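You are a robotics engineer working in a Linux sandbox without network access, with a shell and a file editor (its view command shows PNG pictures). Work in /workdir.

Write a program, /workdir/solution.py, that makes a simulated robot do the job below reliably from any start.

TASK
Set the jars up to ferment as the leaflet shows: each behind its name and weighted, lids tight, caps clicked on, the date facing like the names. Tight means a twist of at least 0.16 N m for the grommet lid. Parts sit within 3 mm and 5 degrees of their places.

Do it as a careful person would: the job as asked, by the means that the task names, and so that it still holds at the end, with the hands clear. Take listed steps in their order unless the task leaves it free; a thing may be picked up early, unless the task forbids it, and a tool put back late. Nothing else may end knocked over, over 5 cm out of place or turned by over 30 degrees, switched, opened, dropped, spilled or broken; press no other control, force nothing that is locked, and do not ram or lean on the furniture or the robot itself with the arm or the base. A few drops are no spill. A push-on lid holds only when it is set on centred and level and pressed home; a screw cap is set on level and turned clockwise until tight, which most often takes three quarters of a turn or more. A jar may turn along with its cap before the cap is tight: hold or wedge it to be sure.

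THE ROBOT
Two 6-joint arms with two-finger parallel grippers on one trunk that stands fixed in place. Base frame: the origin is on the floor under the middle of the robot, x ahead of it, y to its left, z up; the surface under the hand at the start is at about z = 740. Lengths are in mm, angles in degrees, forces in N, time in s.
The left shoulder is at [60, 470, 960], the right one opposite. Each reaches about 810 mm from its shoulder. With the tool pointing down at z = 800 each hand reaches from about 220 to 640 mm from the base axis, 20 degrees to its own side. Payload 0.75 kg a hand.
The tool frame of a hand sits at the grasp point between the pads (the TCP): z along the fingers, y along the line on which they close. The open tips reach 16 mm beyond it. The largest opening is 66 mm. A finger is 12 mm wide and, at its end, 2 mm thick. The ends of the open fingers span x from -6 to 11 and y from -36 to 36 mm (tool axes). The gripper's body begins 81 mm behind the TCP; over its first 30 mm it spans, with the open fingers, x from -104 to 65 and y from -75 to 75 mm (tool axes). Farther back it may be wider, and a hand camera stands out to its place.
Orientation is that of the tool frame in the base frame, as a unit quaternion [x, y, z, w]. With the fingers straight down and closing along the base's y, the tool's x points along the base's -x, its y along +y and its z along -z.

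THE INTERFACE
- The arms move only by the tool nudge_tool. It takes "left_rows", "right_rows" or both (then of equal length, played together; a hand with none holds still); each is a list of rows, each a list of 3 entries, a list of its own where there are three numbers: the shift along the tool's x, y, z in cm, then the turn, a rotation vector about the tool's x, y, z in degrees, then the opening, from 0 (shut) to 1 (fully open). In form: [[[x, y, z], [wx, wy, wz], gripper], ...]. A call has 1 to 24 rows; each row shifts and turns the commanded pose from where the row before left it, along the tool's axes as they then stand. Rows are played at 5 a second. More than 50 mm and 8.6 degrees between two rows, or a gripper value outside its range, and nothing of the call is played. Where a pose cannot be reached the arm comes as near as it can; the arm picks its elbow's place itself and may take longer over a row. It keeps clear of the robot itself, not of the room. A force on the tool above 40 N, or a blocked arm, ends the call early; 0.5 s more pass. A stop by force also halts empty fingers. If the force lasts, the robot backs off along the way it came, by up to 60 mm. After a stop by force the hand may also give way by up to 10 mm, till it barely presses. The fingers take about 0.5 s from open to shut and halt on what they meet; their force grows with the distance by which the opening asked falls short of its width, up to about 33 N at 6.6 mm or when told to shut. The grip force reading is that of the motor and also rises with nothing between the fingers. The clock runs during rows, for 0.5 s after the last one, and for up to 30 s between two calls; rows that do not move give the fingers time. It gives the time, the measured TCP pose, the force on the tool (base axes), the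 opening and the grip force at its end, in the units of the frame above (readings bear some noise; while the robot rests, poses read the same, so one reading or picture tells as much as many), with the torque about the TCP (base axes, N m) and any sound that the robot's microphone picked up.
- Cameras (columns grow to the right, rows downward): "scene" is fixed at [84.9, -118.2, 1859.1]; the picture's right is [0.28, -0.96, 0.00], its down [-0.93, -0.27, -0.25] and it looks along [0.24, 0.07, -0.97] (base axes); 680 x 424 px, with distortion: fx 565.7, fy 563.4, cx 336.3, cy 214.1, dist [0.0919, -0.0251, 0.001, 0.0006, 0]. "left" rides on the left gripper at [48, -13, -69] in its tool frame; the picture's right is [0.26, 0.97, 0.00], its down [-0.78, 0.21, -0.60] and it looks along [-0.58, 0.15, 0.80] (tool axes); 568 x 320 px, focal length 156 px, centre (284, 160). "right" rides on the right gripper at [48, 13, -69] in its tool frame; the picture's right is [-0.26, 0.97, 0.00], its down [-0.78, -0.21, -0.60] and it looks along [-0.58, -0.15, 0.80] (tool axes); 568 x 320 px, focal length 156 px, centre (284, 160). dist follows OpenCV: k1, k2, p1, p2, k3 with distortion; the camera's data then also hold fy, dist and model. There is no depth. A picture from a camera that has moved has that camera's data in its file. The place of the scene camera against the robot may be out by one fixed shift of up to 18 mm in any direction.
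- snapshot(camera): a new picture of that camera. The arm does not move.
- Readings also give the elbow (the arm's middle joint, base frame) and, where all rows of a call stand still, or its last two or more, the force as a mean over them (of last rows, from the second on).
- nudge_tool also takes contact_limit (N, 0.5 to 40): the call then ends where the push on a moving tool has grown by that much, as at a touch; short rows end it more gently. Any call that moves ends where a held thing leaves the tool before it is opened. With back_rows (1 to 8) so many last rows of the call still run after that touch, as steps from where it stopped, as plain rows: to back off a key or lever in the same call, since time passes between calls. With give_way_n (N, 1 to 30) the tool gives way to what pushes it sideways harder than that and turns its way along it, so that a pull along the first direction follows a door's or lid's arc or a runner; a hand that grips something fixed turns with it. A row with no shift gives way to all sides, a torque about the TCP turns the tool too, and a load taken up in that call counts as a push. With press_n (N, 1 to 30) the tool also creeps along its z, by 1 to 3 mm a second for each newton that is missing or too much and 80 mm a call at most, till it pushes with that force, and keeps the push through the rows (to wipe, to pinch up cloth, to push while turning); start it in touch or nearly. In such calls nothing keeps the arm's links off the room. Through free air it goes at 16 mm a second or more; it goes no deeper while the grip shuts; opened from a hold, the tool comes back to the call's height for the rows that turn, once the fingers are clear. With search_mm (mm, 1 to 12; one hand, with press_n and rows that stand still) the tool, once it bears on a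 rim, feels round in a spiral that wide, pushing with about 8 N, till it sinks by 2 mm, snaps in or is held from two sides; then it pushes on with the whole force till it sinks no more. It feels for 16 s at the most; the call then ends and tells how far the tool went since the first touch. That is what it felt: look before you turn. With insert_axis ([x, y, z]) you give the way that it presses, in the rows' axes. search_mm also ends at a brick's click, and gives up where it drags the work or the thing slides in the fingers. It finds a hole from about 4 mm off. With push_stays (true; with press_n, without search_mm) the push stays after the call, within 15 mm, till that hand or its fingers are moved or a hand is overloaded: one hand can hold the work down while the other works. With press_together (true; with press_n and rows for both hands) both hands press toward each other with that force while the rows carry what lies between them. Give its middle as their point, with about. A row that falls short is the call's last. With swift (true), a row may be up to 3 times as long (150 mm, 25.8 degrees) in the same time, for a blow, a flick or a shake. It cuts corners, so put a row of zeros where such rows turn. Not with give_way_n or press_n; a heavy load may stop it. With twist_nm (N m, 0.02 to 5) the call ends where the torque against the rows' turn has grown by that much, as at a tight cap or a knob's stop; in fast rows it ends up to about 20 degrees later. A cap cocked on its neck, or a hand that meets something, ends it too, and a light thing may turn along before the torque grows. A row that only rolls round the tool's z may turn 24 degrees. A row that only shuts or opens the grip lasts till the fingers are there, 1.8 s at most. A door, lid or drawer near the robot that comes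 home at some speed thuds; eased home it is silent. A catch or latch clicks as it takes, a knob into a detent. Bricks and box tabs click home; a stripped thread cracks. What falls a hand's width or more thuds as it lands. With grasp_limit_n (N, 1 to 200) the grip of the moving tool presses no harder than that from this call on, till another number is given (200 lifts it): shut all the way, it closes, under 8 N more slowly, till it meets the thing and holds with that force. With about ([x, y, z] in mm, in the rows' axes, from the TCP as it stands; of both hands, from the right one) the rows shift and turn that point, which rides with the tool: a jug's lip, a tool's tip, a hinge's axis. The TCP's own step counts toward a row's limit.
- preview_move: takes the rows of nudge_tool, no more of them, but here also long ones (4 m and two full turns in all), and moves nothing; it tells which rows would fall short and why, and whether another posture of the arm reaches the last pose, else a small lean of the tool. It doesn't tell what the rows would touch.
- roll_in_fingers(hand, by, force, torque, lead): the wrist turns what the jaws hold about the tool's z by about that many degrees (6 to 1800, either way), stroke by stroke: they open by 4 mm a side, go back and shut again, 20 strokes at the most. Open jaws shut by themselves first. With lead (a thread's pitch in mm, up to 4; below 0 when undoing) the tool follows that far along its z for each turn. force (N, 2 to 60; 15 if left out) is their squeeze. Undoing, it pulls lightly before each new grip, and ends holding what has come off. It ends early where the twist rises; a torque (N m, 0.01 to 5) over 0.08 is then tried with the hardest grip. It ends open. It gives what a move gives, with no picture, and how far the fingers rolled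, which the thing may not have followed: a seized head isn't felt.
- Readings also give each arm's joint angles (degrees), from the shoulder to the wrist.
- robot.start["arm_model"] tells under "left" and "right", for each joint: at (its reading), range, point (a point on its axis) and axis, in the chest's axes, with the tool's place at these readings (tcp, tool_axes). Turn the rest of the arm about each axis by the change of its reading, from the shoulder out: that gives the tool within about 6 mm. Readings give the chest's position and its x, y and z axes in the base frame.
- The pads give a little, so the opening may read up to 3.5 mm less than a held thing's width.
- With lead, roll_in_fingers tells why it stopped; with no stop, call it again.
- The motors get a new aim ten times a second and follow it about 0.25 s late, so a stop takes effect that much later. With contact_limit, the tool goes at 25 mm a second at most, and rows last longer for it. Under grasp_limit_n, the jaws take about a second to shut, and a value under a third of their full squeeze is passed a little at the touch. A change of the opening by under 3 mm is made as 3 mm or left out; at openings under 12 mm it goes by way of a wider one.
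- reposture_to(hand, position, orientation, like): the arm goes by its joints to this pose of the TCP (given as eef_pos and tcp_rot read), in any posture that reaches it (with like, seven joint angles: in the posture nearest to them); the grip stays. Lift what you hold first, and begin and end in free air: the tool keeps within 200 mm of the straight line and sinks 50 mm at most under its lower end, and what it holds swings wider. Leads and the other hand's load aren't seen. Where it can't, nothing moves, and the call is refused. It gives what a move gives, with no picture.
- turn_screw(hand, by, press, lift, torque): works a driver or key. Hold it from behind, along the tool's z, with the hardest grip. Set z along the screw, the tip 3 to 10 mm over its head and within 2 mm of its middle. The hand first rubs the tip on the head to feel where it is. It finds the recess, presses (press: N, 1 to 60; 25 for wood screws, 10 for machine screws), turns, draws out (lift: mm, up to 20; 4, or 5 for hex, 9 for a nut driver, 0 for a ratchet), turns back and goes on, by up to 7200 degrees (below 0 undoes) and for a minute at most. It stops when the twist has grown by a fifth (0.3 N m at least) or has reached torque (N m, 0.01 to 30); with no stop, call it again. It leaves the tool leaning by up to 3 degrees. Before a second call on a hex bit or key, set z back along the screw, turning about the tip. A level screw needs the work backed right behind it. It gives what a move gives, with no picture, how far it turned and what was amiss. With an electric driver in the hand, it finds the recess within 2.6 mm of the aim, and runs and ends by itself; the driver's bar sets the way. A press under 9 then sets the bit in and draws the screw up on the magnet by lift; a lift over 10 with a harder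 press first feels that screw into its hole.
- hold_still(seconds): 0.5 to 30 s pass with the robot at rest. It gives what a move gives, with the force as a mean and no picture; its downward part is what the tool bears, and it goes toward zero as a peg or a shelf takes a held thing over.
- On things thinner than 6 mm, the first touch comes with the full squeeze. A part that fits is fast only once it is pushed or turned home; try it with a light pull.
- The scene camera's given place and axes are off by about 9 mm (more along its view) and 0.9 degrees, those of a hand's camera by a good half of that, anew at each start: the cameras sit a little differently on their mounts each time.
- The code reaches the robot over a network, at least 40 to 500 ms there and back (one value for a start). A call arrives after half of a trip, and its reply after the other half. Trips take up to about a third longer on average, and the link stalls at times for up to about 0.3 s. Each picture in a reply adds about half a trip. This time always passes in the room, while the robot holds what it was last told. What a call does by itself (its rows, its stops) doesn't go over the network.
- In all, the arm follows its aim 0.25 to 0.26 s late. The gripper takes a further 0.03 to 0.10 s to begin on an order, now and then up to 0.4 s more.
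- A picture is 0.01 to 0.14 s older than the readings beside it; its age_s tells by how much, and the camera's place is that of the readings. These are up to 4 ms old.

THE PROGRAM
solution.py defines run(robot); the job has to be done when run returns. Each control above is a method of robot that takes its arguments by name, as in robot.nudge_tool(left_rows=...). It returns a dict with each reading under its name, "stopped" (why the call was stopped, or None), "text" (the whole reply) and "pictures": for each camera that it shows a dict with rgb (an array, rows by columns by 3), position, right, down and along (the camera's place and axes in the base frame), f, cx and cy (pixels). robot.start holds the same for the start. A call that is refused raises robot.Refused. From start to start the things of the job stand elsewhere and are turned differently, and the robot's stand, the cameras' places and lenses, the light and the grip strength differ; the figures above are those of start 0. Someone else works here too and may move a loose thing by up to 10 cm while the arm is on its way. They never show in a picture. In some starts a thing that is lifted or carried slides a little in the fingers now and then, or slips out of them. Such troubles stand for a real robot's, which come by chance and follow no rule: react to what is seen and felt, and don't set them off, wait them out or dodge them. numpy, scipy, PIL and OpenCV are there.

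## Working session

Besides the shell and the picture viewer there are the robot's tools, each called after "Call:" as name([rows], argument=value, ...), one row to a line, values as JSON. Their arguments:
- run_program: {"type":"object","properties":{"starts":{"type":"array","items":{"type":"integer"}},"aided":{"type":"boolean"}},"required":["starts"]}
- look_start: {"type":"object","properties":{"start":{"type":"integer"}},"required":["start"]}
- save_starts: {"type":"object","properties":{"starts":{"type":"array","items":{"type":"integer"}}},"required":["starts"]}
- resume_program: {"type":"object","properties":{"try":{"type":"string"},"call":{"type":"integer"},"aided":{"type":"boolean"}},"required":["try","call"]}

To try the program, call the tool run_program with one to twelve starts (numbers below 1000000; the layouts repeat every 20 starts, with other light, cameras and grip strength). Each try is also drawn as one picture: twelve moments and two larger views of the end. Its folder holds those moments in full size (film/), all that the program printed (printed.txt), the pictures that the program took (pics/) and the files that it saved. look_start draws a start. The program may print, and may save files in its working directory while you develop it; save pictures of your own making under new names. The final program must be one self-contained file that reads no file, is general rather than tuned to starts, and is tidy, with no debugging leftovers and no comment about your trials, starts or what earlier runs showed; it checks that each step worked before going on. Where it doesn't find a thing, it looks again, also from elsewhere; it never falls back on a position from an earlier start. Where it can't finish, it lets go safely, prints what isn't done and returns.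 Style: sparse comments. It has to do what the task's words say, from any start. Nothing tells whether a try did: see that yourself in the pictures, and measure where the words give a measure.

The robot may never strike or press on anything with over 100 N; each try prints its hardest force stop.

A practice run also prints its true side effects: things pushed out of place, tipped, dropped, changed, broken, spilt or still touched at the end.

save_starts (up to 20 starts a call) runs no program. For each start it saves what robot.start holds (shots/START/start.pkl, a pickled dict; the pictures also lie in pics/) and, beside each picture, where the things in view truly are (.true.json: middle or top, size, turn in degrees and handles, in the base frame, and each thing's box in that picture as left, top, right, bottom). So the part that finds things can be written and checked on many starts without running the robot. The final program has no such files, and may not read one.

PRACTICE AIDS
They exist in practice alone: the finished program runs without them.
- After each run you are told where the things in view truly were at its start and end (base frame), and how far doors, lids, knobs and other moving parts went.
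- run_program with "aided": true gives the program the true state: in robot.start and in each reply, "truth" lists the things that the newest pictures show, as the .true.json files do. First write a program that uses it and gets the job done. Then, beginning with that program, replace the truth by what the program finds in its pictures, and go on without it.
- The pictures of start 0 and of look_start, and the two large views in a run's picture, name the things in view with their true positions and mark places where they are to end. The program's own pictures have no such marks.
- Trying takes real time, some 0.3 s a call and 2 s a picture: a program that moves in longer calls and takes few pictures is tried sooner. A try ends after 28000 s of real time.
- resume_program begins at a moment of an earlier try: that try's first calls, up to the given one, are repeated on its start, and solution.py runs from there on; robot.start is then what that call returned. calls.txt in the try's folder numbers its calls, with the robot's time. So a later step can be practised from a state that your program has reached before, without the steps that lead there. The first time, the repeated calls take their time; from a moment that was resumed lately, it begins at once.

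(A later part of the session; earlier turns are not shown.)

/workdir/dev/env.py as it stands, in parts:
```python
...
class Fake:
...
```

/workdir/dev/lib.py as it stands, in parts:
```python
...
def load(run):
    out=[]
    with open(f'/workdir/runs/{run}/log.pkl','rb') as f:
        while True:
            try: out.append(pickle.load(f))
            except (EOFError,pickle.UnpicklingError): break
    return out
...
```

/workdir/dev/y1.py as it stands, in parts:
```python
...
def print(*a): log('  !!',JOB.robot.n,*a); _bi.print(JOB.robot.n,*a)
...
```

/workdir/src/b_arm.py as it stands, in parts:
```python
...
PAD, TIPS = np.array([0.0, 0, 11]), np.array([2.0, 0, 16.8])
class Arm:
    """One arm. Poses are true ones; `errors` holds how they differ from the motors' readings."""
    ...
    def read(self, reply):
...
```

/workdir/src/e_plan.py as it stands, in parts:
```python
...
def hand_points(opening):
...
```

```bash
cd /workdir; cat > dev/o6.py <<'E'
exec(open('/workdir/dev/env.py').read())
run=sys.argv[1]; n=int(sys.argv[2]); h=sys.argv[3]; R=[tuple(map(int,a.split('-'))) for a in sys.argv[4:]]
L=load(run); arm=Arm(Fake(L[0][2]),h); arm.errors=[r for m,t,r in L if m=='note' and t=='view' and r['arm']==h][0]['errors']
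print(arm.limits)
for name,kw,r in L[1:]:
    if name in('note','refused'): continue
    n+=1
    if name=='nudge_tool' and h+'_rows' in kw and any(a<=n<=b for a,b in R):
        arm.read(r); t=arm.tool; low=(t@hand_points(arm.opening))[:,2].min()
        print(n,len(kw[h+'_rows']),'pad',(t@PAD).round(1),'q',arm.q.round(0),'F',arm.force,'T',arm.torque,'op',arm.opening,'low',round(low))
E
python dev/o6.py 055_start236 593 right 1111-1123 1161-1172 1272-1281
```

```text
[[-175. -104.    2. -175. -105. -175.]
 [ 175.   70.  178.  175.  126.  175.]]
1111 10 pad [ 442.2 -173.7  807.8] q [ 48.  61.  45. -26. 107. -42.] F [-0.7 -0.4  0.9] T [ 0.    0.04 -0.03] op 43.6 low 802
1112 5 pad [ 444.2 -172.1  808.5] q [ 48.  61.  45. -26. 107. -42.] F [0.4 1.  1.2] T [-0.02  0.03 -0.03] op 43.6 low 803
1114 5 pad [ 441.8 -172.3  801.9] q [ 48.  62.  46. -26. 106. -41.] F [ 1.1 -0.4  0.7] T [-0.07  0.02  0.01] op 43.6 low 796
1116 3 pad [ 446.2 -170.   801. ] q [ 48.  62.  45. -26. 105. -41.] F [-4.2 -6.9 25.9] T [0.91 0.73 0.15] op 44.3 low 795
1117 2 pad [ 450.7 -170.6  801.3] q [ 48.  62.  45. -27. 105. -41.] F [-5.6 -7.  27.2] T [0.92 0.78 0.15] op 43.9 low 795
1118 2 pad [ 446.5 -174.3  800.3] q [ 48.  61.  47. -26. 104. -41.] F [ 0.5 -2.1 23. ] T [0.68 0.61 0.17] op 44.3 low 794
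1119 1 pad [ 448.8 -171.6  800.4] q [ 48.  61.  46. -26. 105. -41.] F [-6.5 -9.7 32.4] T [1.17 0.89 0.31] op 44.3 low 794
1120 2 pad [ 451.5 -169.3  800.9] q [ 48.  62.  45. -26. 104. -41.] F [-5.2 -9.1 35.3] T [1.17 0.98 0.23] op 44.3 low 795
1121 2 pad [ 448.8 -175.3  799.4] q [ 47.  61.  46. -27. 105. -42.] F [-2.2 -5.  32.6] T [1.34 0.8  0.43] op 44.3 low 794
1122 1 pad [ 451.2 -177.   799.4] q [ 47.  62.  46. -27. 105. -42.] F [-0.1 -0.9  2. ] T [0.11 0.01 0.04] op 43.9 low 794
1123 3 pad [ 451.  -176.9  799.4] q [ 47.  62.  46. -26. 105. -42.] F [0.33 0.04 1.17] T [0.07 0.01 0.  ] op 43.6 low 794
1161 5 pad [ 438.4 -172.9  799.7] q [ 47.  57.  54. -23.  99. -40.] F [0.5 1.6 1.4] T [-0.07  0.07  0.04] op 43.9 low 794
1163 3 pad [ 436.3 -175.1  773.5] q [ 47.  60.  53. -23.  98. -39.] F [-3.5 -3.2  1.9] T [-0.08  0.01 -0.03] op 43.9 low 768
1164 2 pad [ 438.1 -173.2  769.7] q [ 47.  60.  53. -23.  97. -39.] F [-2.  -2.4  0.8] T [-0.02  0.06  0.  ] op 43.9 low 764
1165 3 pad [ 438.5 -172.7  769.4] q [ 47.  60.  53. -23.  97. -39.] F [-2.28 -2.26  1.65] T [-0.01  0.09 -0.02] op 30.2 low 764
1166 4 pad [ 437.6 -174.6  801.1] q [ 47.  57.  53. -23. 100. -41.] F [ 1.2  0.6 -1.5] T [ 0.08 -0.03  0.  ] op 30.2 low 795
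1167 7 pad [ 437.3 -172.4  967.1] q [ 47.  50.  34. -26. 124. -52.] F [1.9 2.8 0.7] T [-0.08  0.01 -0.05] op 0.0 low 961
1168 3 pad [ 438.1 -173.   965.8] q [ 47.  50.  35. -27. 123. -52.] F [2.73 3.14 0.98] T [-0.01  0.03 -0.03] op 49.7 low 960
1169 3 pad [ 438.1 -173.   965.8] q [ 47.  50.  35. -27. 123. -52.] F [2.83 3.08 0.89] T [-0.02  0.05  0.01] op 49.7 low 960
1170 3 pad [ 438.  -172.9  965.7] q [ 47.  50.  35. -27. 123. -52.] F [2.33 3.07 0.65] T [-0.01  0.05 -0.01] op 49.7 low 960
1171 3 pad [ 438.  -173.1  965.7] q [ 47.  50.  35. -26. 123. -52.] F [2.51 2.66 0.63] T [-0.02  0.07  0.  ] op 49.7 low 960
1172 3 pad [ 437.9 -173.1  965.7] q [ 47.  50.  35. -27. 123. -52.] F [2.27 2.44 0.59] T [0.   0.04 0.  ] op 49.7 low 960
1272 5 pad [ 367.2 -487.3  801.8] q [-11.  35. 100.  12.  87.  12.] F [0.7 0.1 0.4] T [ 0.02 -0.02  0.06] op 44.3 low 796
1274 3 pad [ 365.5 -485.8  775.2] q [-11.  38. 100.  12.  84.  12.] F [-1.6  0.9 -0.1] T [-0.05  0.08 -0.02] op 44.3 low 770
1275 2 pad [ 368.4 -486.9  771.1] q [-11.  39.  99.  12.  83.  12.] F [-2.6  0.7  1.4] T [ 0.02  0.09 -0.01] op 44.3 low 766
1276 3 pad [ 368.7 -487.3  771. ] q [-12.  39.  99.  12.  83.  12.] F [-2.31  0.37  0.86] T [0.03 0.08 0.  ] op 30.2 low 765
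1277 4 pad [ 365.8 -486.9  804. ] q [-12.  35. 100.  12.  88.  13.] F [ 2.4 -0.4 -1.3] T [ 0.03 -0.08 -0.01] op 30.2 low 799
1278 1 pad [ 365.6 -486.9  804.2] q [-12.  35. 100.  12.  88.  13.] F [ 1.9 -0.5 -2.3] T [ 0.   -0.1   0.03] op 30.2 low 799
1279 24 pad [ 375.1 -280.9  935.2] q [ 41. -13. 140. -62.  25.  74.] F [ 1.5  1.  -1.5] T [-0.03  0.02 -0.01] op 30.2 low 926
1280 5 pad [ 323.8 -233.2  949.7] q [ 49. -19. 146. -74.  16.  83.] F [2.  1.7 0.1] T [-0.02  0.   -0.03] op 30.2 low 942
1281 5 pad [ 324.1 -233.5  946.3] q [ 49. -19. 146. -74.  16.  85.] F [-0.1 -0.9  1.2] T [-0.01 -0.01  0.02] op 30.2 low 938
```

```bash
cd /workdir && ls && ls backup && wc -l src/*.py && diff -rq src backup/src_053
```

```text
backup
dev
pics
runs
shots
solution.py
src
start0
view
solution_027.py
solution_031.py
solution_032.py
solution_039.py
solution_051.py
solution_053.py
src_027
src_032
src_039
src_051
src_053
   78 src/a_head.py
  223 src/b_arm.py
  290 src/c_view.py
  178 src/d_things.py
  137 src/da_find.py
  170 src/e_plan.py
  142 src/f_load.py
  213 src/g_scene.py
  324 src/h_job.py
   11 src/z_run.py
 1766 total
Files src/a_head.py and backup/src_053/a_head.py differ
Files src/d_things.py and backup/src_053/d_things.py differ
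Files src/da_find.py and backup/src_053/da_find.py differ
Files src/e_plan.py and backup/src_053/e_plan.py differ
Files src/g_scene.py and backup/src_053/g_scene.py differ
Files src/h_job.py and backup/src_053/h_job.py differ
```

```bash
cd /workdir && cat src/a_head.py src/b_arm.py
```

```text
"""Sets up the fermenting set in the leaflet's order: slate, jars, weights, lids, airlocks, caps."""
from contextlib import suppress
from dataclasses import dataclass, field, replace
from itertools import chain, combinations, cycle, product

import cv2
import numpy as np
from scipy.optimize import least_squares, minimize
from scipy.spatial.transform import Rotation

X, Y, Z = np.eye(3)


class Trouble(Exception):
    """A step did not work."""


def turn(degrees):
    return cv2.Rodrigues(np.radians(np.asarray(degrees, float)))[0]


def turn_of(matrix):
    return Rotation.from_matrix(matrix).as_rotvec(degrees=True)


def norm(v):
    return float(np.linalg.norm(v))


def unit(v):
    return v / (np.linalg.norm(v, axis=-1, keepdims=True) + 1e-12)


def heading(v):
    return float(np.degrees(np.arctan2(v[1], v[0])))


def at_height(p, z):
    return np.array([p[0], p[1], z], float)


def grid(xs, ys, zs):
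    return np.stack(np.meshgrid(xs, ys, zs, indexing="ij"), axis=-1).reshape(-1, 3)


@dataclass
class Pose:
    p: np.ndarray
    R: np.ndarray = field(default_factory=lambda: np.eye(3))

    def __matmul__(self, other):
        if isinstance(other, Pose):
            return Pose(self.p + self.R @ other.p, self.R @ other.R)
        return self.p + np.asarray(other, float) @ self.R.T

    def inv(self):
        return Pose(-self.R.T @ self.p, self.R.T)

    def shifted(self, by):
        return Pose(self.p + by, self.R)

    def towards(self, other, part):
        return Pose(self.p + part * (other.p - self.p), turn(part * turn_of(other.R @ self.R.T)) @ self.R)

    @property
    def yaw(self):
        return heading(np.cross(self.R[:, 1], Z))

    @property
    def tilt(self):
        return float(np.degrees(np.arccos(np.clip(abs(self.R[2, 2]), 0, 1))))


def pointing(yaw, lean=0.0, roll=0.0):
    """Tool axes: fingers down, the camera looking towards `yaw`, the fingers leaning that way and rolled aside."""
    return turn(yaw * Z) @ turn(roll * X) @ turn((180 - lean) * Y)


UPPER_ARM, FOREARM, HAND = np.array([60.0, 0, 300]), 300.0, 199.7
ELBOW = 2
LOWEST = np.array([-172, -100, 22, -172, 8, -172])
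HIGHEST = np.array([172, 67, 174, 172, 122, 172])
SAG = np.array([0, -0.135, -0.19, -0.8, -0.8, 0])  # degrees per N m
GIVE = np.array([1.0, 0.25, 0.3, 4, 1.5, 5.5])  # degrees per N m
FRICTION = np.array([0.25, 0.5, 0.5, 0.12, 0.2, 0.4])  # degrees
TRIM = np.array([0, 0.7, 0.6, -0.4, 0.2, 0])  # degrees that the joints usually fall short besides
RUN_UP = np.array([0.35, 0.9, 0.7, 0.3, -0.8, 0.5])  # degrees, enough to set every joint sliding
MOUNTS = {"left": Pose(np.array([47.8, -12.5, -69.3]), turn([-31.15, -24.0, 72.4])),
          "right": Pose(np.array([47.9, 12.5, -70.0]), turn([-25.7, -33.37, 100.8]))}
OFFSET, BASE, MOUNT_TURN, MOUNT_SHIFT, LENS, FLEX = (slice(*s) for s in
                                                     ((0, 6), (6, 9), (9, 12), (12, 15), (15, 18), (18, 20)))
SPREAD = np.repeat([3, 8, 0.6, 6, 0.5, 0.04], [6, 3, 3, 3, 3, 2])
WIDEST = 66.0
PAD, TIPS = np.array([0.0, 0, 11]), np.array([2.0, 0, 16.8])


class Arm:
    """One arm. Poses are true ones; `errors` holds how they differ from the motors' readings."""

    def __init__(self, robot, name):
        self.robot, self.name = robot, name
        self.side = 1 if name == "left" else -1
        model = robot.start["arm_model"][name]
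        self.shoulder = np.add(robot.start["chest position"], model["point"][1])
        self.limits = np.delete(model["range"], 2, axis=0).T
        self.errors = np.zeros(len(SPREAD))
        self.grip = WIDEST
        self.trim, self.drag = TRIM.copy(), np.zeros(6)
        self.push = np.zeros(3)
        self.sightings, self.snapped = [], False
        self.read(robot.start)
        self.aim, self.command = self.q.copy(), self.q.copy()

    def chain(self, q):
        s = self.side
        upper = turn(-s * q[0] * Z) @ turn(q[1] * Y)
        fore = upper @ turn((q[2] - 90) * Y)
        rolled = fore @ turn(-s * q[3] * X)
        hand = rolled @ turn(q[4] * Y) @ turn(-s * q[5] * X) @ turn(90 * Y)
        elbow = self.shoulder + upper @ UPPER_ARM
        wrist = elbow + FOREARM * fore[:, 0]
        axes = np.array([-s * Z, upper[:, 1], upper[:, 1], -s * fore[:, 0], rolled[:, 1], -s * hand[:, 2]])
        points = np.array([self.shoulder, self.shoulder, elbow, wrist, wrist, wrist])
        return Pose(wrist + HAND * hand[:, 2], hand), axes, points

    def solve(self, pose):
        w = pose.p - HAND * pose.R[:, 2] - self.shoulder
        a, b, d = norm(UPPER_ARM), FOREARM, norm(w)
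        crank = np.degrees(np.arctan2(UPPER_ARM[0], UPPER_ARM[2]))
        at_shoulder, at_elbow = np.degrees(np.arccos(np.clip(
            [(a * a + d * d - b * b) / (2 * a * d), (a * a + b * b - d * d) / (2 * a * b)], -1, 1)))
        lift = np.degrees(np.arctan2(np.hypot(w[0], w[1]), w[2])) - at_shoulder - crank
        bend = 180 - at_elbow + crank
        m = (turn(heading(w) * Z) @ turn((lift + bend - 90) * Y)).T @ pose.R @ turn(-90 * Y)
        wrist = np.degrees([np.arctan2(m[1, 0], -m[2, 0]), np.arccos(np.clip(m[0, 0], -1, 1)),
                            np.arctan2(m[0, 1], m[0, 2])])
        return np.array([-self.side * heading(w), lift, bend, -self.side * wrist[0], wrist[1], -self.side * wrist[2]])

    def gravity(self, q):
        tool, axes, points = self.chain(q)
        shoulder, elbow, wrist = points[1:4]
        torque = np.zeros(6)
        for joints, mass, centre in ((2, 0.8, (shoulder + elbow) / 2), (3, 0.75, (elbow + wrist) / 2),
                                     (5, 0.9, wrist + 0.45 * (tool.p - wrist))):
            arm = centre - points[:joints]
            torque[:joints] += 9.81e-3 * mass * (arm[:, 0] * axes[:joints, 1] - arm[:, 1] * axes[:joints, 0])
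        return torque

    def offsets(self, q, errors):
        off = errors[OFFSET].copy()
        off[1:3] += errors[FLEX] * (self.gravity(q)[1:3] - [8, 3.7])
        return off

    def tool_at(self, q, errors=None):
        errors = self.errors if errors is None else errors
        return self.chain(q + self.offsets(q, errors))[0].shifted(errors[BASE])

    def joints_at(self, pose):
        q = self.solve(pose.shifted(-self.errors[BASE]))
        return q - self.offsets(q, self.errors)

    def joints_for(self, pose, spare=0.0):
        """Joint values for the pose, drawn in towards the shoulder till the elbow is bent well enough."""
        q, least = self.joints_at(pose), LOWEST[ELBOW] + spare
        while q[ELBOW] < least:
            pose = pose.shifted((0.3 + 0.15 * (least - q[ELBOW])) * unit(at_height(self.shoulder - pose.p, 0)))
            q = self.joints_at(pose)
        return q

    def within_reach(self, pose, spare=0.0):
        return self.tool_at(self.joints_for(pose, spare))

    def mount(self, errors=None):
        errors = self.errors if errors is None else errors
        nominal = MOUNTS[self.name]
        return Pose(nominal.p + errors[MOUNT_SHIFT], turn(errors[MOUNT_TURN]) @ nominal.R)

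    def reaches(self, pose, spare=0.0):
        q = self.joints_at(pose)
        return bool(np.all(q > LOWEST + spare) and np.all(q < HIGHEST - spare))

    @property
    def tool(self):
        return self.tool_at(self.q)

    def read(self, reply):
        def get(key):
            return reply[f"{self.name}_{key}"]
        self.q = self.solve(Pose(np.array(get("eef_pos")), Rotation.from_quat(get("tcp_rot")).as_matrix()))
        self.opening = get("opening")
        self.force = np.array(reply.get(f"{self.name}_mean force", get("contact_force")))
        self.torque = np.array(get("wrist_torque"))
        self.snapped |= "snap" in reply.get("text", "")
        return reply

    def play(self, commands):
        """Plays joint commands as rows of nudge_tool."""
        if np.any((commands < self.limits[0]) | (commands > self.limits[1])):
            self.relax()
            raise Trouble(f"the {self.name} arm cannot get there")
        path = [self.command]
        for command in commands:
            step = self.chain(path[-1])[0].inv() @ self.chain(command)[0]
            parts = int(max(norm(step.p) / 42, norm(turn_of(step.R)) / 7.8)) + 1
            path += list(np.linspace(path[-1], command, parts + 1)[1:])
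        for first in range(1, len(path), 24):
            part = path[first - 1:first + 24]
            poses = [self.chain(command)[0] for command in part]
            steps = [a.inv() @ b for a, b in zip(poses, poses[1:])]
            rows = [[(step.p / 10).tolist(), turn_of(step.R).tolist(), self.grip / WIDEST] for step in steps]
            try:
                reply = self.read(self.robot.nudge_tool(**{self.name + "_rows": rows}))
            except self.robot.Refused as refusal:
                raise Trouble(str(refusal)) from refusal
            self.command = part[-1]
            if reply["stopped"] or "out of reach" in reply["text"]:
                self.push = np.zeros(3)
                self.relax()
                self.command = self.q.copy() if reply["stopped"] else self.command_for(self.q)
                raise Trouble(reply["stopped"] or f"the {self.name} arm cannot get there")

    def command_for(self, q):
        tool, axes, points = self.chain(q)
        torque = np.sum(axes * np.cross(tool @ PAD - points, self.push), axis=1) / 1000
        return q + SAG * self.gravity(q) + GIVE * torque + self.drag + self.trim

    def commands_for(self, path):
        """Commands that make the joints follow a path in spite of their sag and friction."""
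        commands = []
        for q in path:
            self.drag = np.clip(self.drag + 5 * (q - self.aim), -FRICTION, FRICTION)
            self.aim = q
            commands.append(self.command_for(q))
        return commands

    def follow(self, path, rest=0):
        self.play(self.commands_for(path + path[-1:] * rest))

    def relax(self):
        """From the next command on, aims at where the arm is."""
        self.aim, self.drag = self.q.copy(), np.zeros(6)

    def line(self, start, goal, speed):
        rows = int(max(norm(goal.p - start.p) * 5 / speed, norm(turn_of(goal.R @ start.R.T)) / 6.5)) + 1
        return [self.joints_for(start.towards(goal, k / rows)) for k in range(1, rows + 1)]

    def sweep(self, start, end):
        """Joint values from `start` to `end`, eased at both ends."""
        shift = self.chain(start)[0].inv() @ self.chain(end)[0]
        rows = int(max(norm(shift.p) / 28, norm(turn_of(shift.R)) / 5.5, max(abs(end - start)) / 7)) + 1
        parts = np.arange(1, rows + 1) / rows
        return [start + (part - np.sin(2 * np.pi * part) / 12) * (end - start) for part in parts]

    @property
    def goal(self):
        return self.tool_at(self.aim)

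    def move(self, *goals, speed=190, rest=0):
        path, start = [], self.goal
        for goal in goals:
            path += self.line(start, goal, speed)
            start = goal
        self.follow(path, rest)

    def press(self, force, rest=1):
        """Brings the push of the fingers to `force`, where they are aimed."""
        commands = []
        for self.push in np.linspace(self.push, force, int(norm(force - self.push) / 2.5) + 2)[1:]:
            commands.append(self.command_for(self.aim))
        self.play(commands + commands[-1:] * rest)

    def fingers(self, opening):
        self.grip = opening
        self.play([self.command] * 3)

    def learn(self, gain, most):
        """Trims the commands by a part of what the joints fall short."""
        self.trim = np.clip(self.trim + np.clip(gain * (self.aim - self.q), -most, most), -3, 3)

    def settle(self, goal, within, point=PAD, tries=4):
        """Comes down on `goal` again and again, till `point` of the tool is near its place, above all sideways."""
        q, sideways = self.joints_for(goal), unit(np.cross(Z, goal.p - self.shoulder))
        for k in range(tries):
            self.follow([q - RUN_UP * part for part in (1, 1, 0.65, 0.3, 0)])
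            miss = self.tool @ point - self.goal @ point
            self.learn(max(0.85 / (1 + 0.7 * k), 0.3), 2)
            drift = self.trim - np.clip(self.trim, TRIM - 0.5, TRIM + 0.5)  # of the summed rows from the robot's aim
            self.trim, self.command = self.trim - drift, self.command - drift
            if abs(miss @ sideways) < within and norm(miss) < within + 2:
                break
        self.drag[[0, 3, 5]] = 0

    def look(self):
        picture = self.robot.snapshot(camera=self.name)["pictures"][self.name]
        axes = Rotation.from_matrix(np.array([picture[k] for k in ("right", "down", "along")]).T).as_matrix()
        camera = Pose(np.array(picture["position"], float), axes)
        self.sightings.append((self.chain(self.q)[0].inv() @ camera).p)
        given = Pose(np.median(self.sightings, axis=0), MOUNTS[self.name].R)
        return View(self, picture, self.solve(camera @ given.inv()), self.opening)
```

```bash
cd /workdir && cat src/d_things.py src/da_find.py
```

```text
@dataclass(eq=False)
class Kind:
    name: str
    radius: float
    height: float
    width: float  # the fingers' opening when they hold it
    gap: float  # their opening round it
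    pads: float  # the height at which they take it
    lift: float  # frees it from its stand
    lean: float  # the most that the hand leans to fit it
    seat: float  # the height of its foot when it is set in
    depth: float  # how far it has gone in by then
    weight: float = 0.0
    tips: int = 18  # the most that it is taken to tip in the fingers
    stands_alone: bool = True
    round: bool = True

    @property
    def tall(self):
        return self.height > 50

    @property
    def headroom(self):
        return self.depth + 16


SLATE = Kind("slate", 25, 70, 49, 66, 42, 44, 35, 764, 26, weight=0.4, stands_alone=False, round=False)
JAR = Kind("jar", 28, 100, 55, 66, 68, 48, 20, 764, 26, weight=2.5)
WEIGHT = Kind("weight", 19, 22, 12, 21, 17, 34, 15, 840, 24, weight=0.3, tips=0)
LID = Kind("lid", 28, 27, 54, 66, 9, 34, 0, 858.3, 5.7)
AIRLOCK = Kind("airlock", 16, 66, 30.5, 50, 46, 36, 50, 864.8, 14.5, stands_alone=False)
CAP = Kind("cap", 19, 12, 37, 56, 8, 24, 25, 924.8, 6, tips=8)
FALLEN = replace(AIRLOCK, height=16, gap=44, pads=0.5, round=False)  # an airlock on its side; x runs along its axis
LYING = Pose(-48 * X, turn(90 * Y))  # the airlock's own frame in that of a fallen one
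TIGHT_Z, PITCH = 851.8, 4.0


@dataclass(eq=False)
class Thing:
    kind: Kind
    pose: Pose  # of the middle of its foot
    hue: float = 0.0
    place: int = None  # the pocket that a jar belongs in

    def __str__(self):
        return self.kind.name

    @property
    def block(self):
        if self.kind is SLATE:
            return Block(self.pose, 3, 25, 0, self.pose.p[2] + SLATE.height)
        return Block(self.pose, 0, 0, self.kind.radius, self.pose.p[2] + self.kind.height)


@dataclass
class Block:
    """An upright obstacle: a rectangle with a round border, up to a height."""
    pose: Pose
    half_x: float
    half_y: float
    radius: float
    top: float

    def distance(self, points):
        local = abs((points - self.pose.p) @ self.pose.R)[..., :2] - [self.half_x, self.half_y]
        aside = np.linalg.norm(np.maximum(local, 0), axis=-1) + np.minimum(local.max(axis=-1), 0) - self.radius
        return np.maximum(aside, points[..., 2] - self.top)


def ring(radius, z, eye=None, half=0):
    """A level circle; with `half` 1 or -1, the half that faces the eye or the other one."""
    outline = circle(radius, z * Z, int(24 + radius))
    return outline[half * np.sum(outline.out * (eye - outline.points), axis=1) >= 0] if half else outline


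def wall(radius, low, high, eye):
    """The sides of an upright cylinder's silhouette."""
    outline, away = NOTHING, norm(eye[:2])
    for side in (1, -1) if away > 1.2 * radius else ():
        out = turn((heading(eye) + side * np.degrees(np.arccos(radius / away))) * Z)[:, 0]
        outline += segment(radius * out + low * Z, radius * out + high * Z, out, int((high - low) / 4))
    return outline


def slab(half, eye, faces):
    """The edges of an upright box at which the eye sees so many of the two faces."""
    outline, middle = NOTHING, half * Z
    for k, (a, b) in enumerate(((Y, Z), (X, Z), (X, Y))):
        for u, v in ((a, b), (a, -b), (-a, b), (-a, -b)):
            centre, along = middle + (u + v) * half, np.eye(3)[k] * half
            if np.sum([u, v] @ (eye - centre) > 0) in faces:
                outline += segment(centre - along, centre + along, u + v, int(half[k] / 2) + 2, 0.15)
    return outline


def outline_of(kind, eye, lifted=False):
    if kind is SLATE:
        edges = slab(np.array([3, 25, 35]), eye, (1,) if lifted else (1, 2))
        return edges[lifted | (edges.points[:, 2] > 27)]
    if kind is JAR:
        return ring(25.25, 76.2) + ring(21.45, 100.35) + ring(24.55, 100.35) + wall(28, 40, 80, eye)
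    if kind is WEIGHT:
        return ring(18.75, 9) + ring(6.8, 9.3, eye, 1)
    if kind is LID:
        grommet = ring(10.35, 26.55, eye, -1) + ring(10.3, 15.8, eye, 1) + wall(10.4, 17, 26, eye) + ring(5.3, 26.55)
        return ring(27.9, 15, eye, -1) + ring(28.05, 0.6, eye, 1) + grommet
    if kind is FALLEN:
        eye = LYING.inv() @ eye
        cup = ring(15.8, 66.4, eye, 1) + ring(15.8, 22.7, eye, 1) + wall(15.75, 25, 64, eye)
        return (cup + wall(3.6, 1, 13, eye)).moved(LYING)
    if kind is AIRLOCK:
        cup = ring(15.8, 66.4) + ring(13.35, 66.4) + ring(15.8, 22.7, eye, 1) + wall(15.75, 25, 64, eye)
        below = ring(8.7, 14, eye, 1) + (ring(3.5, 0, eye, 1) if lifted else NOTHING)
        at_cup = below.points + (eye - below.points) * (22.7 - below.points[:, 2:]) / (eye[2] - below.points[:, 2:])
        return cup + below[np.hypot(*at_cup.T[:2]) > 17]
    return ring(18.6, 12.1, eye, -1) + ring(17.95, 12.6, eye, 1) + ring(18.5, 1.6, eye, 1)


def displaced(pose, by):
    """`pose` shifted by by[:3] and turned by by[3:], in its own axes."""
    return pose @ Pose(by[:3], turn(by[3:]))


def agreement(view, outline, shifts, hidden):
    """How well an outline lies on the picture's edges, at one shift or at each of many."""
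    uv, normal = view.project(outline.points + shifts[..., None, :]), view.trace(outline)[1]
    free, strength = sample(hidden, uv) == 0, view.contrast(uv, normal)
    return np.sum(free * strength / (strength + 3 * view.grain), axis=-1) / (free.sum(axis=-1) + 0.2 * len(normal))


def search(view, outline, reach, hidden):
    """The level shift, within `reach`, that lays an outline best on the picture's edges."""
    best = np.zeros(3)
    pixel = norm(outline.points.mean(axis=0) - view.camera.p) / view.lens[0]
    for step, reach in ((1.2 * pixel, reach), (0.4 * pixel, 1.3 * pixel)):
        steps = step * np.arange(-int(reach / step), int(reach / step) + 1)
        shifts = best + grid(steps, steps, [0])
        best = shifts[np.argmax(agreement(view, outline, shifts, hidden))]
    return best


def fit(view, outline, pose, spread, hidden, about=None):
    """Fits the pose of an outline to the edges near it. Gives the pose and the part of the outline that was met."""
    about = Pose(outline.points.mean(axis=0) if about is None else about)
    centre, local, by = pose @ about, outline.moved(about.inv()), np.zeros(6)
    steps, spread = np.arange(-2, 2.01, 0.25), np.array(spread, float)
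    for width in (1.5, 1.0, 0.8):
        uv, normal = view.trace(local.moved(displaced(centre, by)))
        probes = uv[:, None] + steps[None, :, None] * normal[:, None]
        strength = view.contrast(probes, normal[:, None])
        peaks = (strength[:, 1:-1] >= strength[:, :-2]) & (strength[:, 1:-1] > strength[:, 2:])
        best = np.argmax(peaks * strength[:, 1:-1] * np.exp(-0.5 * (steps[1:-1] / width) ** 2), axis=1)
        before, peak, after = (strength[np.arange(len(uv)), best + k] for k in range(3))
        offset = steps[best + 1] + 0.125 * (before - after) / np.minimum(before - 2 * peak + after, -1e-9)
        free = sample(hidden, probes).max(axis=1) == 0
        good = free & peaks.any(axis=1) & (peak > 2.5 * view.grain)
        found, trust = uv + offset[:, None] * normal, peak / (peak + 4 * view.grain)

        def misses(v):
            return np.sum((view.project(displaced(centre, v) @ local.points) - found) * normal, axis=1)
        by = spread * least_squares(lambda v: np.r_[(trust * misses(v * spread))[good] / 0.4, v], by / (spread + 1e-9),
                                    loss="soft_l1", max_nfev=12).x
    met = good & (abs(misses(by)) < 0.6)
    return displaced(centre, by) @ about.inv(), met.sum() / max(free.sum(), 0.35 * len(uv))


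def bulk(kind):
    if kind is SLATE:
        return grid([-4, 4], [-26, 26], [-1, 71])
    levels = {LID: (0, 17), WEIGHT: (0, 9), AIRLOCK: (22, 67)}.get(kind, (0, kind.height))
    return np.vstack([circle(kind.radius + 1.5, z * Z).points for z in levels] + [circle(6, 0 * Z).points])


def sight(view, outline, pose, reach, hidden, yaw=0.0):
    """The pose of a standing thing that is known to within `reach`, and how much of its outline was met."""
    pose = pose.shifted(search(view, outline.moved(pose), reach, hidden))
    found, met = fit(view, outline, pose, [3, 3, 0.7, 0, 0, yaw], hidden)
    return Pose(at_height(found.p, pose.p[2]), found.R), met


CELL = 2.0
PLAN_X, PLAN_Y = np.arange(-170, 271, CELL), np.arange(-480, 481, CELL)
AROUND = circle(1, 0, 24).out
STEM = grid([0], [-4, 0, 4], range(2, 17, 2))


def zone(image, inner, outer):
    """The mean of a plan over a ring round each of its cells."""
    steps = CELL * np.arange(-int(outer / CELL) - 1, int(outer / CELL) + 2)
    away = np.hypot(*np.meshgrid(steps, steps))
    weights = np.clip((outer - away) / CELL + 0.5, 0, 1) * np.clip((away - inner) / CELL + 0.5, 0, 1)
    return cv2.filter2D(image, -1, weights / weights.sum())


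def beside(image, by):
    """The values of a plan at a distance from each of its cells."""
    shift = np.array([[1, 0, -by[1] / CELL], [0, 1, -by[0] / CELL]])
    return cv2.warpAffine(image, shift, image.shape[1::-1], borderMode=cv2.BORDER_REPLICATE)


def roundness(image, radius):
    """How much of a circle round each cell lies on edges that run along it."""
    image, parts = blur(image, 0.7), []
    for out in AROUND:
        across, along = (np.linalg.norm(beside(image, radius * out + step) - beside(image, radius * out - step), axis=2)
                         for step in (CELL * out, CELL * np.cross(Z, out)))
        parts.append((across - along) / (across + along + 0.12))
    return np.mean(parts, axis=0)


def ridge(image, radius):
    """How much of a circle round each cell is brighter than both its sides."""
    parts = [beside(image, radius * out) - np.maximum(*(beside(image, (radius + k) * out) for k in (-4, 4)))
             for out in AROUND]
    return np.clip(np.divide(parts, 0.1), -0.3, 1).mean(axis=0)


def pallor(colours):
    return np.clip(np.minimum(colours[..., 0] - 0.1, colours[..., 2] + 0.1) / 0.3, 0, 1)


class Plan:
    """The table from above, put together from several views. Colours are logarithms, over the mat's."""

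    def __init__(self, views, frame):
        self.frame, self.mat_colours = frame, {view: view.mat_colour() for view in views}

    def points(self, z):
        return (self.frame @ grid(PLAN_X, PLAN_Y, [z - CADDY_Z])).reshape(len(PLAN_X), len(PLAN_Y), 3)

    def colours(self, points, normal=Z, steepness=0.55):
        return np.array([view.tint(view.colours(points, normal, steepness), mat)
                         for view, mat in self.mat_colours.items()])

    def level(self, z, rank=0.5, unseen=0.0):
        """The colours that the views agree on at a height."""
        stack = np.sort(self.colours(self.points(z)), axis=0)
        place = rank * np.maximum(np.isfinite(stack).sum(axis=0, keepdims=True) - 1, 0)
        picks = [np.take_along_axis(stack, k(place).astype(int), axis=0)[0] for k in (np.floor, np.ceil)]
        return np.nan_to_num(np.mean(picks, axis=0), nan=unseen)

    def mat(self):
        image = self.level(MAT_Z, unseen=9)
        blue = (np.ptp(image, axis=2) < 0.2) & (abs(image[..., 1]) < 0.5)
        cells = np.argwhere(cv2.morphologyEx(blue.astype(np.uint8), cv2.MORPH_OPEN, np.ones((7, 7))))
        low, high = np.percentile(cells, [0.2, 99.8], axis=0) * CELL + [PLAN_X[0], PLAN_Y[0]]
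        return Block(self.frame @ Pose(at_height((low + high) / 2, 0)), *(high - low) / 2, 0, np.inf)

    def likeness(self, kind):
        """How much each cell looks like the place of a thing of that kind; about 1 at a true one."""
        if kind is SLATE:
            dark = cv2.blur(np.clip(-self.level(MAT_Z + 60, 0.7).max(axis=2) / 0.4, 0, 1), (21, 1))
            return dark - np.maximum(beside(dark, 22 * X), beside(dark, -22 * X))
        image = self.level(MAT_Z + {JAR: 76, WEIGHT: 9, LID: 15, AIRLOCK: 70, FALLEN: 16, CAP: 12}[kind])
        red, green, blue = image.transpose(2, 0, 1).copy()
        if kind is FALLEN:
            return zone(pallor(image), 0, 14) - zone(pallor(image), 28, 35)
        if kind is JAR:
            return roundness(image, 25.2) * np.clip(zone(np.maximum(red, green) - blue, 0, 22) / 0.45, 0, 1) / 0.55
        if kind is AIRLOCK:  # a bright rim over a light patch on the dark stand
            foot = self.level(MAT_Z + 26)[..., 2].copy()
            stand = np.maximum(*(beside(zone(foot, 0, 5), side * Y) for side in (-24, 24)))
            return np.clip((zone(foot, 0, 9) - stand) / 0.6, 0, 1) * (0.5 + 0.7 * ridge(red, 14.6))
        if kind is LID:
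            white = np.clip(np.minimum(red - 0.3, blue + 0.2) / 0.4, 0, 1)
            return zone(white, 16, 25) - np.maximum(zone(white, 0, 5), zone(white, 32, 38))
        paint = red - green - 0.5 if kind is CAP else 3 * np.minimum(green - (red + blue) / 2, green + 0.15)
        paint = np.clip(paint / 0.5, 0, 1)
        return zone(paint, 0, 16) - zone(paint, 22, 27)

    def lying(self, middle):
        """The pose of a fallen airlock, from the middle of its cup and the side on which its stem shows."""
        poses = [Pose(middle, turn(yaw * Z)) @ Pose(3.5 * X) for yaw in range(0, 360, 4)]
        pale = pallor(self.colours(np.array([pose @ LYING @ STEM for pose in poses])))
        return poses[np.argmax(np.nansum(pale, axis=(0, 2)))]

    def check(self, kind, pose):
        """Fits the thing's edges in the best views. Gives its pose and how well they were met."""
        fits, middle = [], pose @ (0.7 * kind.height * Z)
        for view in sorted(self.mat_colours, key=lambda view: norm(view.camera.p - middle)):
            outline = outline_of(kind, pose.inv() @ view.camera.p)
            if len(fits) < 4 and np.isfinite(view.colours(pose @ outline.points)).mean() > 0.8:
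                fits.append(sight(view, outline, pose, 10 if kind is SLATE else 4, view.hidden, 4.0 * (not kind.round)))
        pairs = [(a.towards(b, 0.5), (one + two) / 2) for (a, one), (b, two) in combinations(fits, 2)
                 if norm(a.p - b.p) < 6]
        return max(pairs, key=lambda pair: pair[1], default=(pose, 0))

    def peaks(self, kind, count, area, taken):
        """The likeliest places of a kind of thing in an area, clear of the blocks that are taken."""
        points = self.points(MAT_Z + {AIRLOCK: 4, FALLEN: 16}.get(kind, 0))
        score = self.likeness(kind) * (area.distance(points) < 5 - 0.6 * kind.radius)
        for block in taken:
            score[block.distance(points) < 0.6 * kind.radius] = 0
        for _ in range(count):
            peak = np.unravel_index(score.argmax(), score.shape)
            if score[peak] > 0.3:
                yield min(score[peak], 1), points[peak]
            score[np.linalg.norm(points - points[peak], axis=2) < 1.5 * kind.radius] = 0

    def find(self, kind, count, area, taken):
        """The poses of up to `count` things. Flat ones are known by their colours, others need their edges too."""
        found = []
        for likeness, point in self.peaks(kind, count + 8, area, taken):
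            rough = self.lying(point) if kind is FALLEN else Pose(point, self.frame.R)
            pose, met = self.check(kind, rough)
            if met > {JAR: 0.4, AIRLOCK: 0.45}.get(kind, 0.55):
                found.append((likeness * met, pose))
            elif kind in (WEIGHT, LID, CAP):
                found.append((likeness * 0.5, rough))
        return [pose for merit, pose in sorted(found, key=lambda item: -item[0])[:count] if merit > 0.25]

    def hue(self, points, normal=Z, steepness=0.55, rank=50):
        """The hue at those points, in degrees: low for chilies, middling for carrots, high for greens."""
        red, green, blue = np.nanpercentile(self.colours(points, normal, steepness), rank, axis=(0, 1))
        return heading([2 * red - green - blue, np.sqrt(3) * (green - blue)])
```

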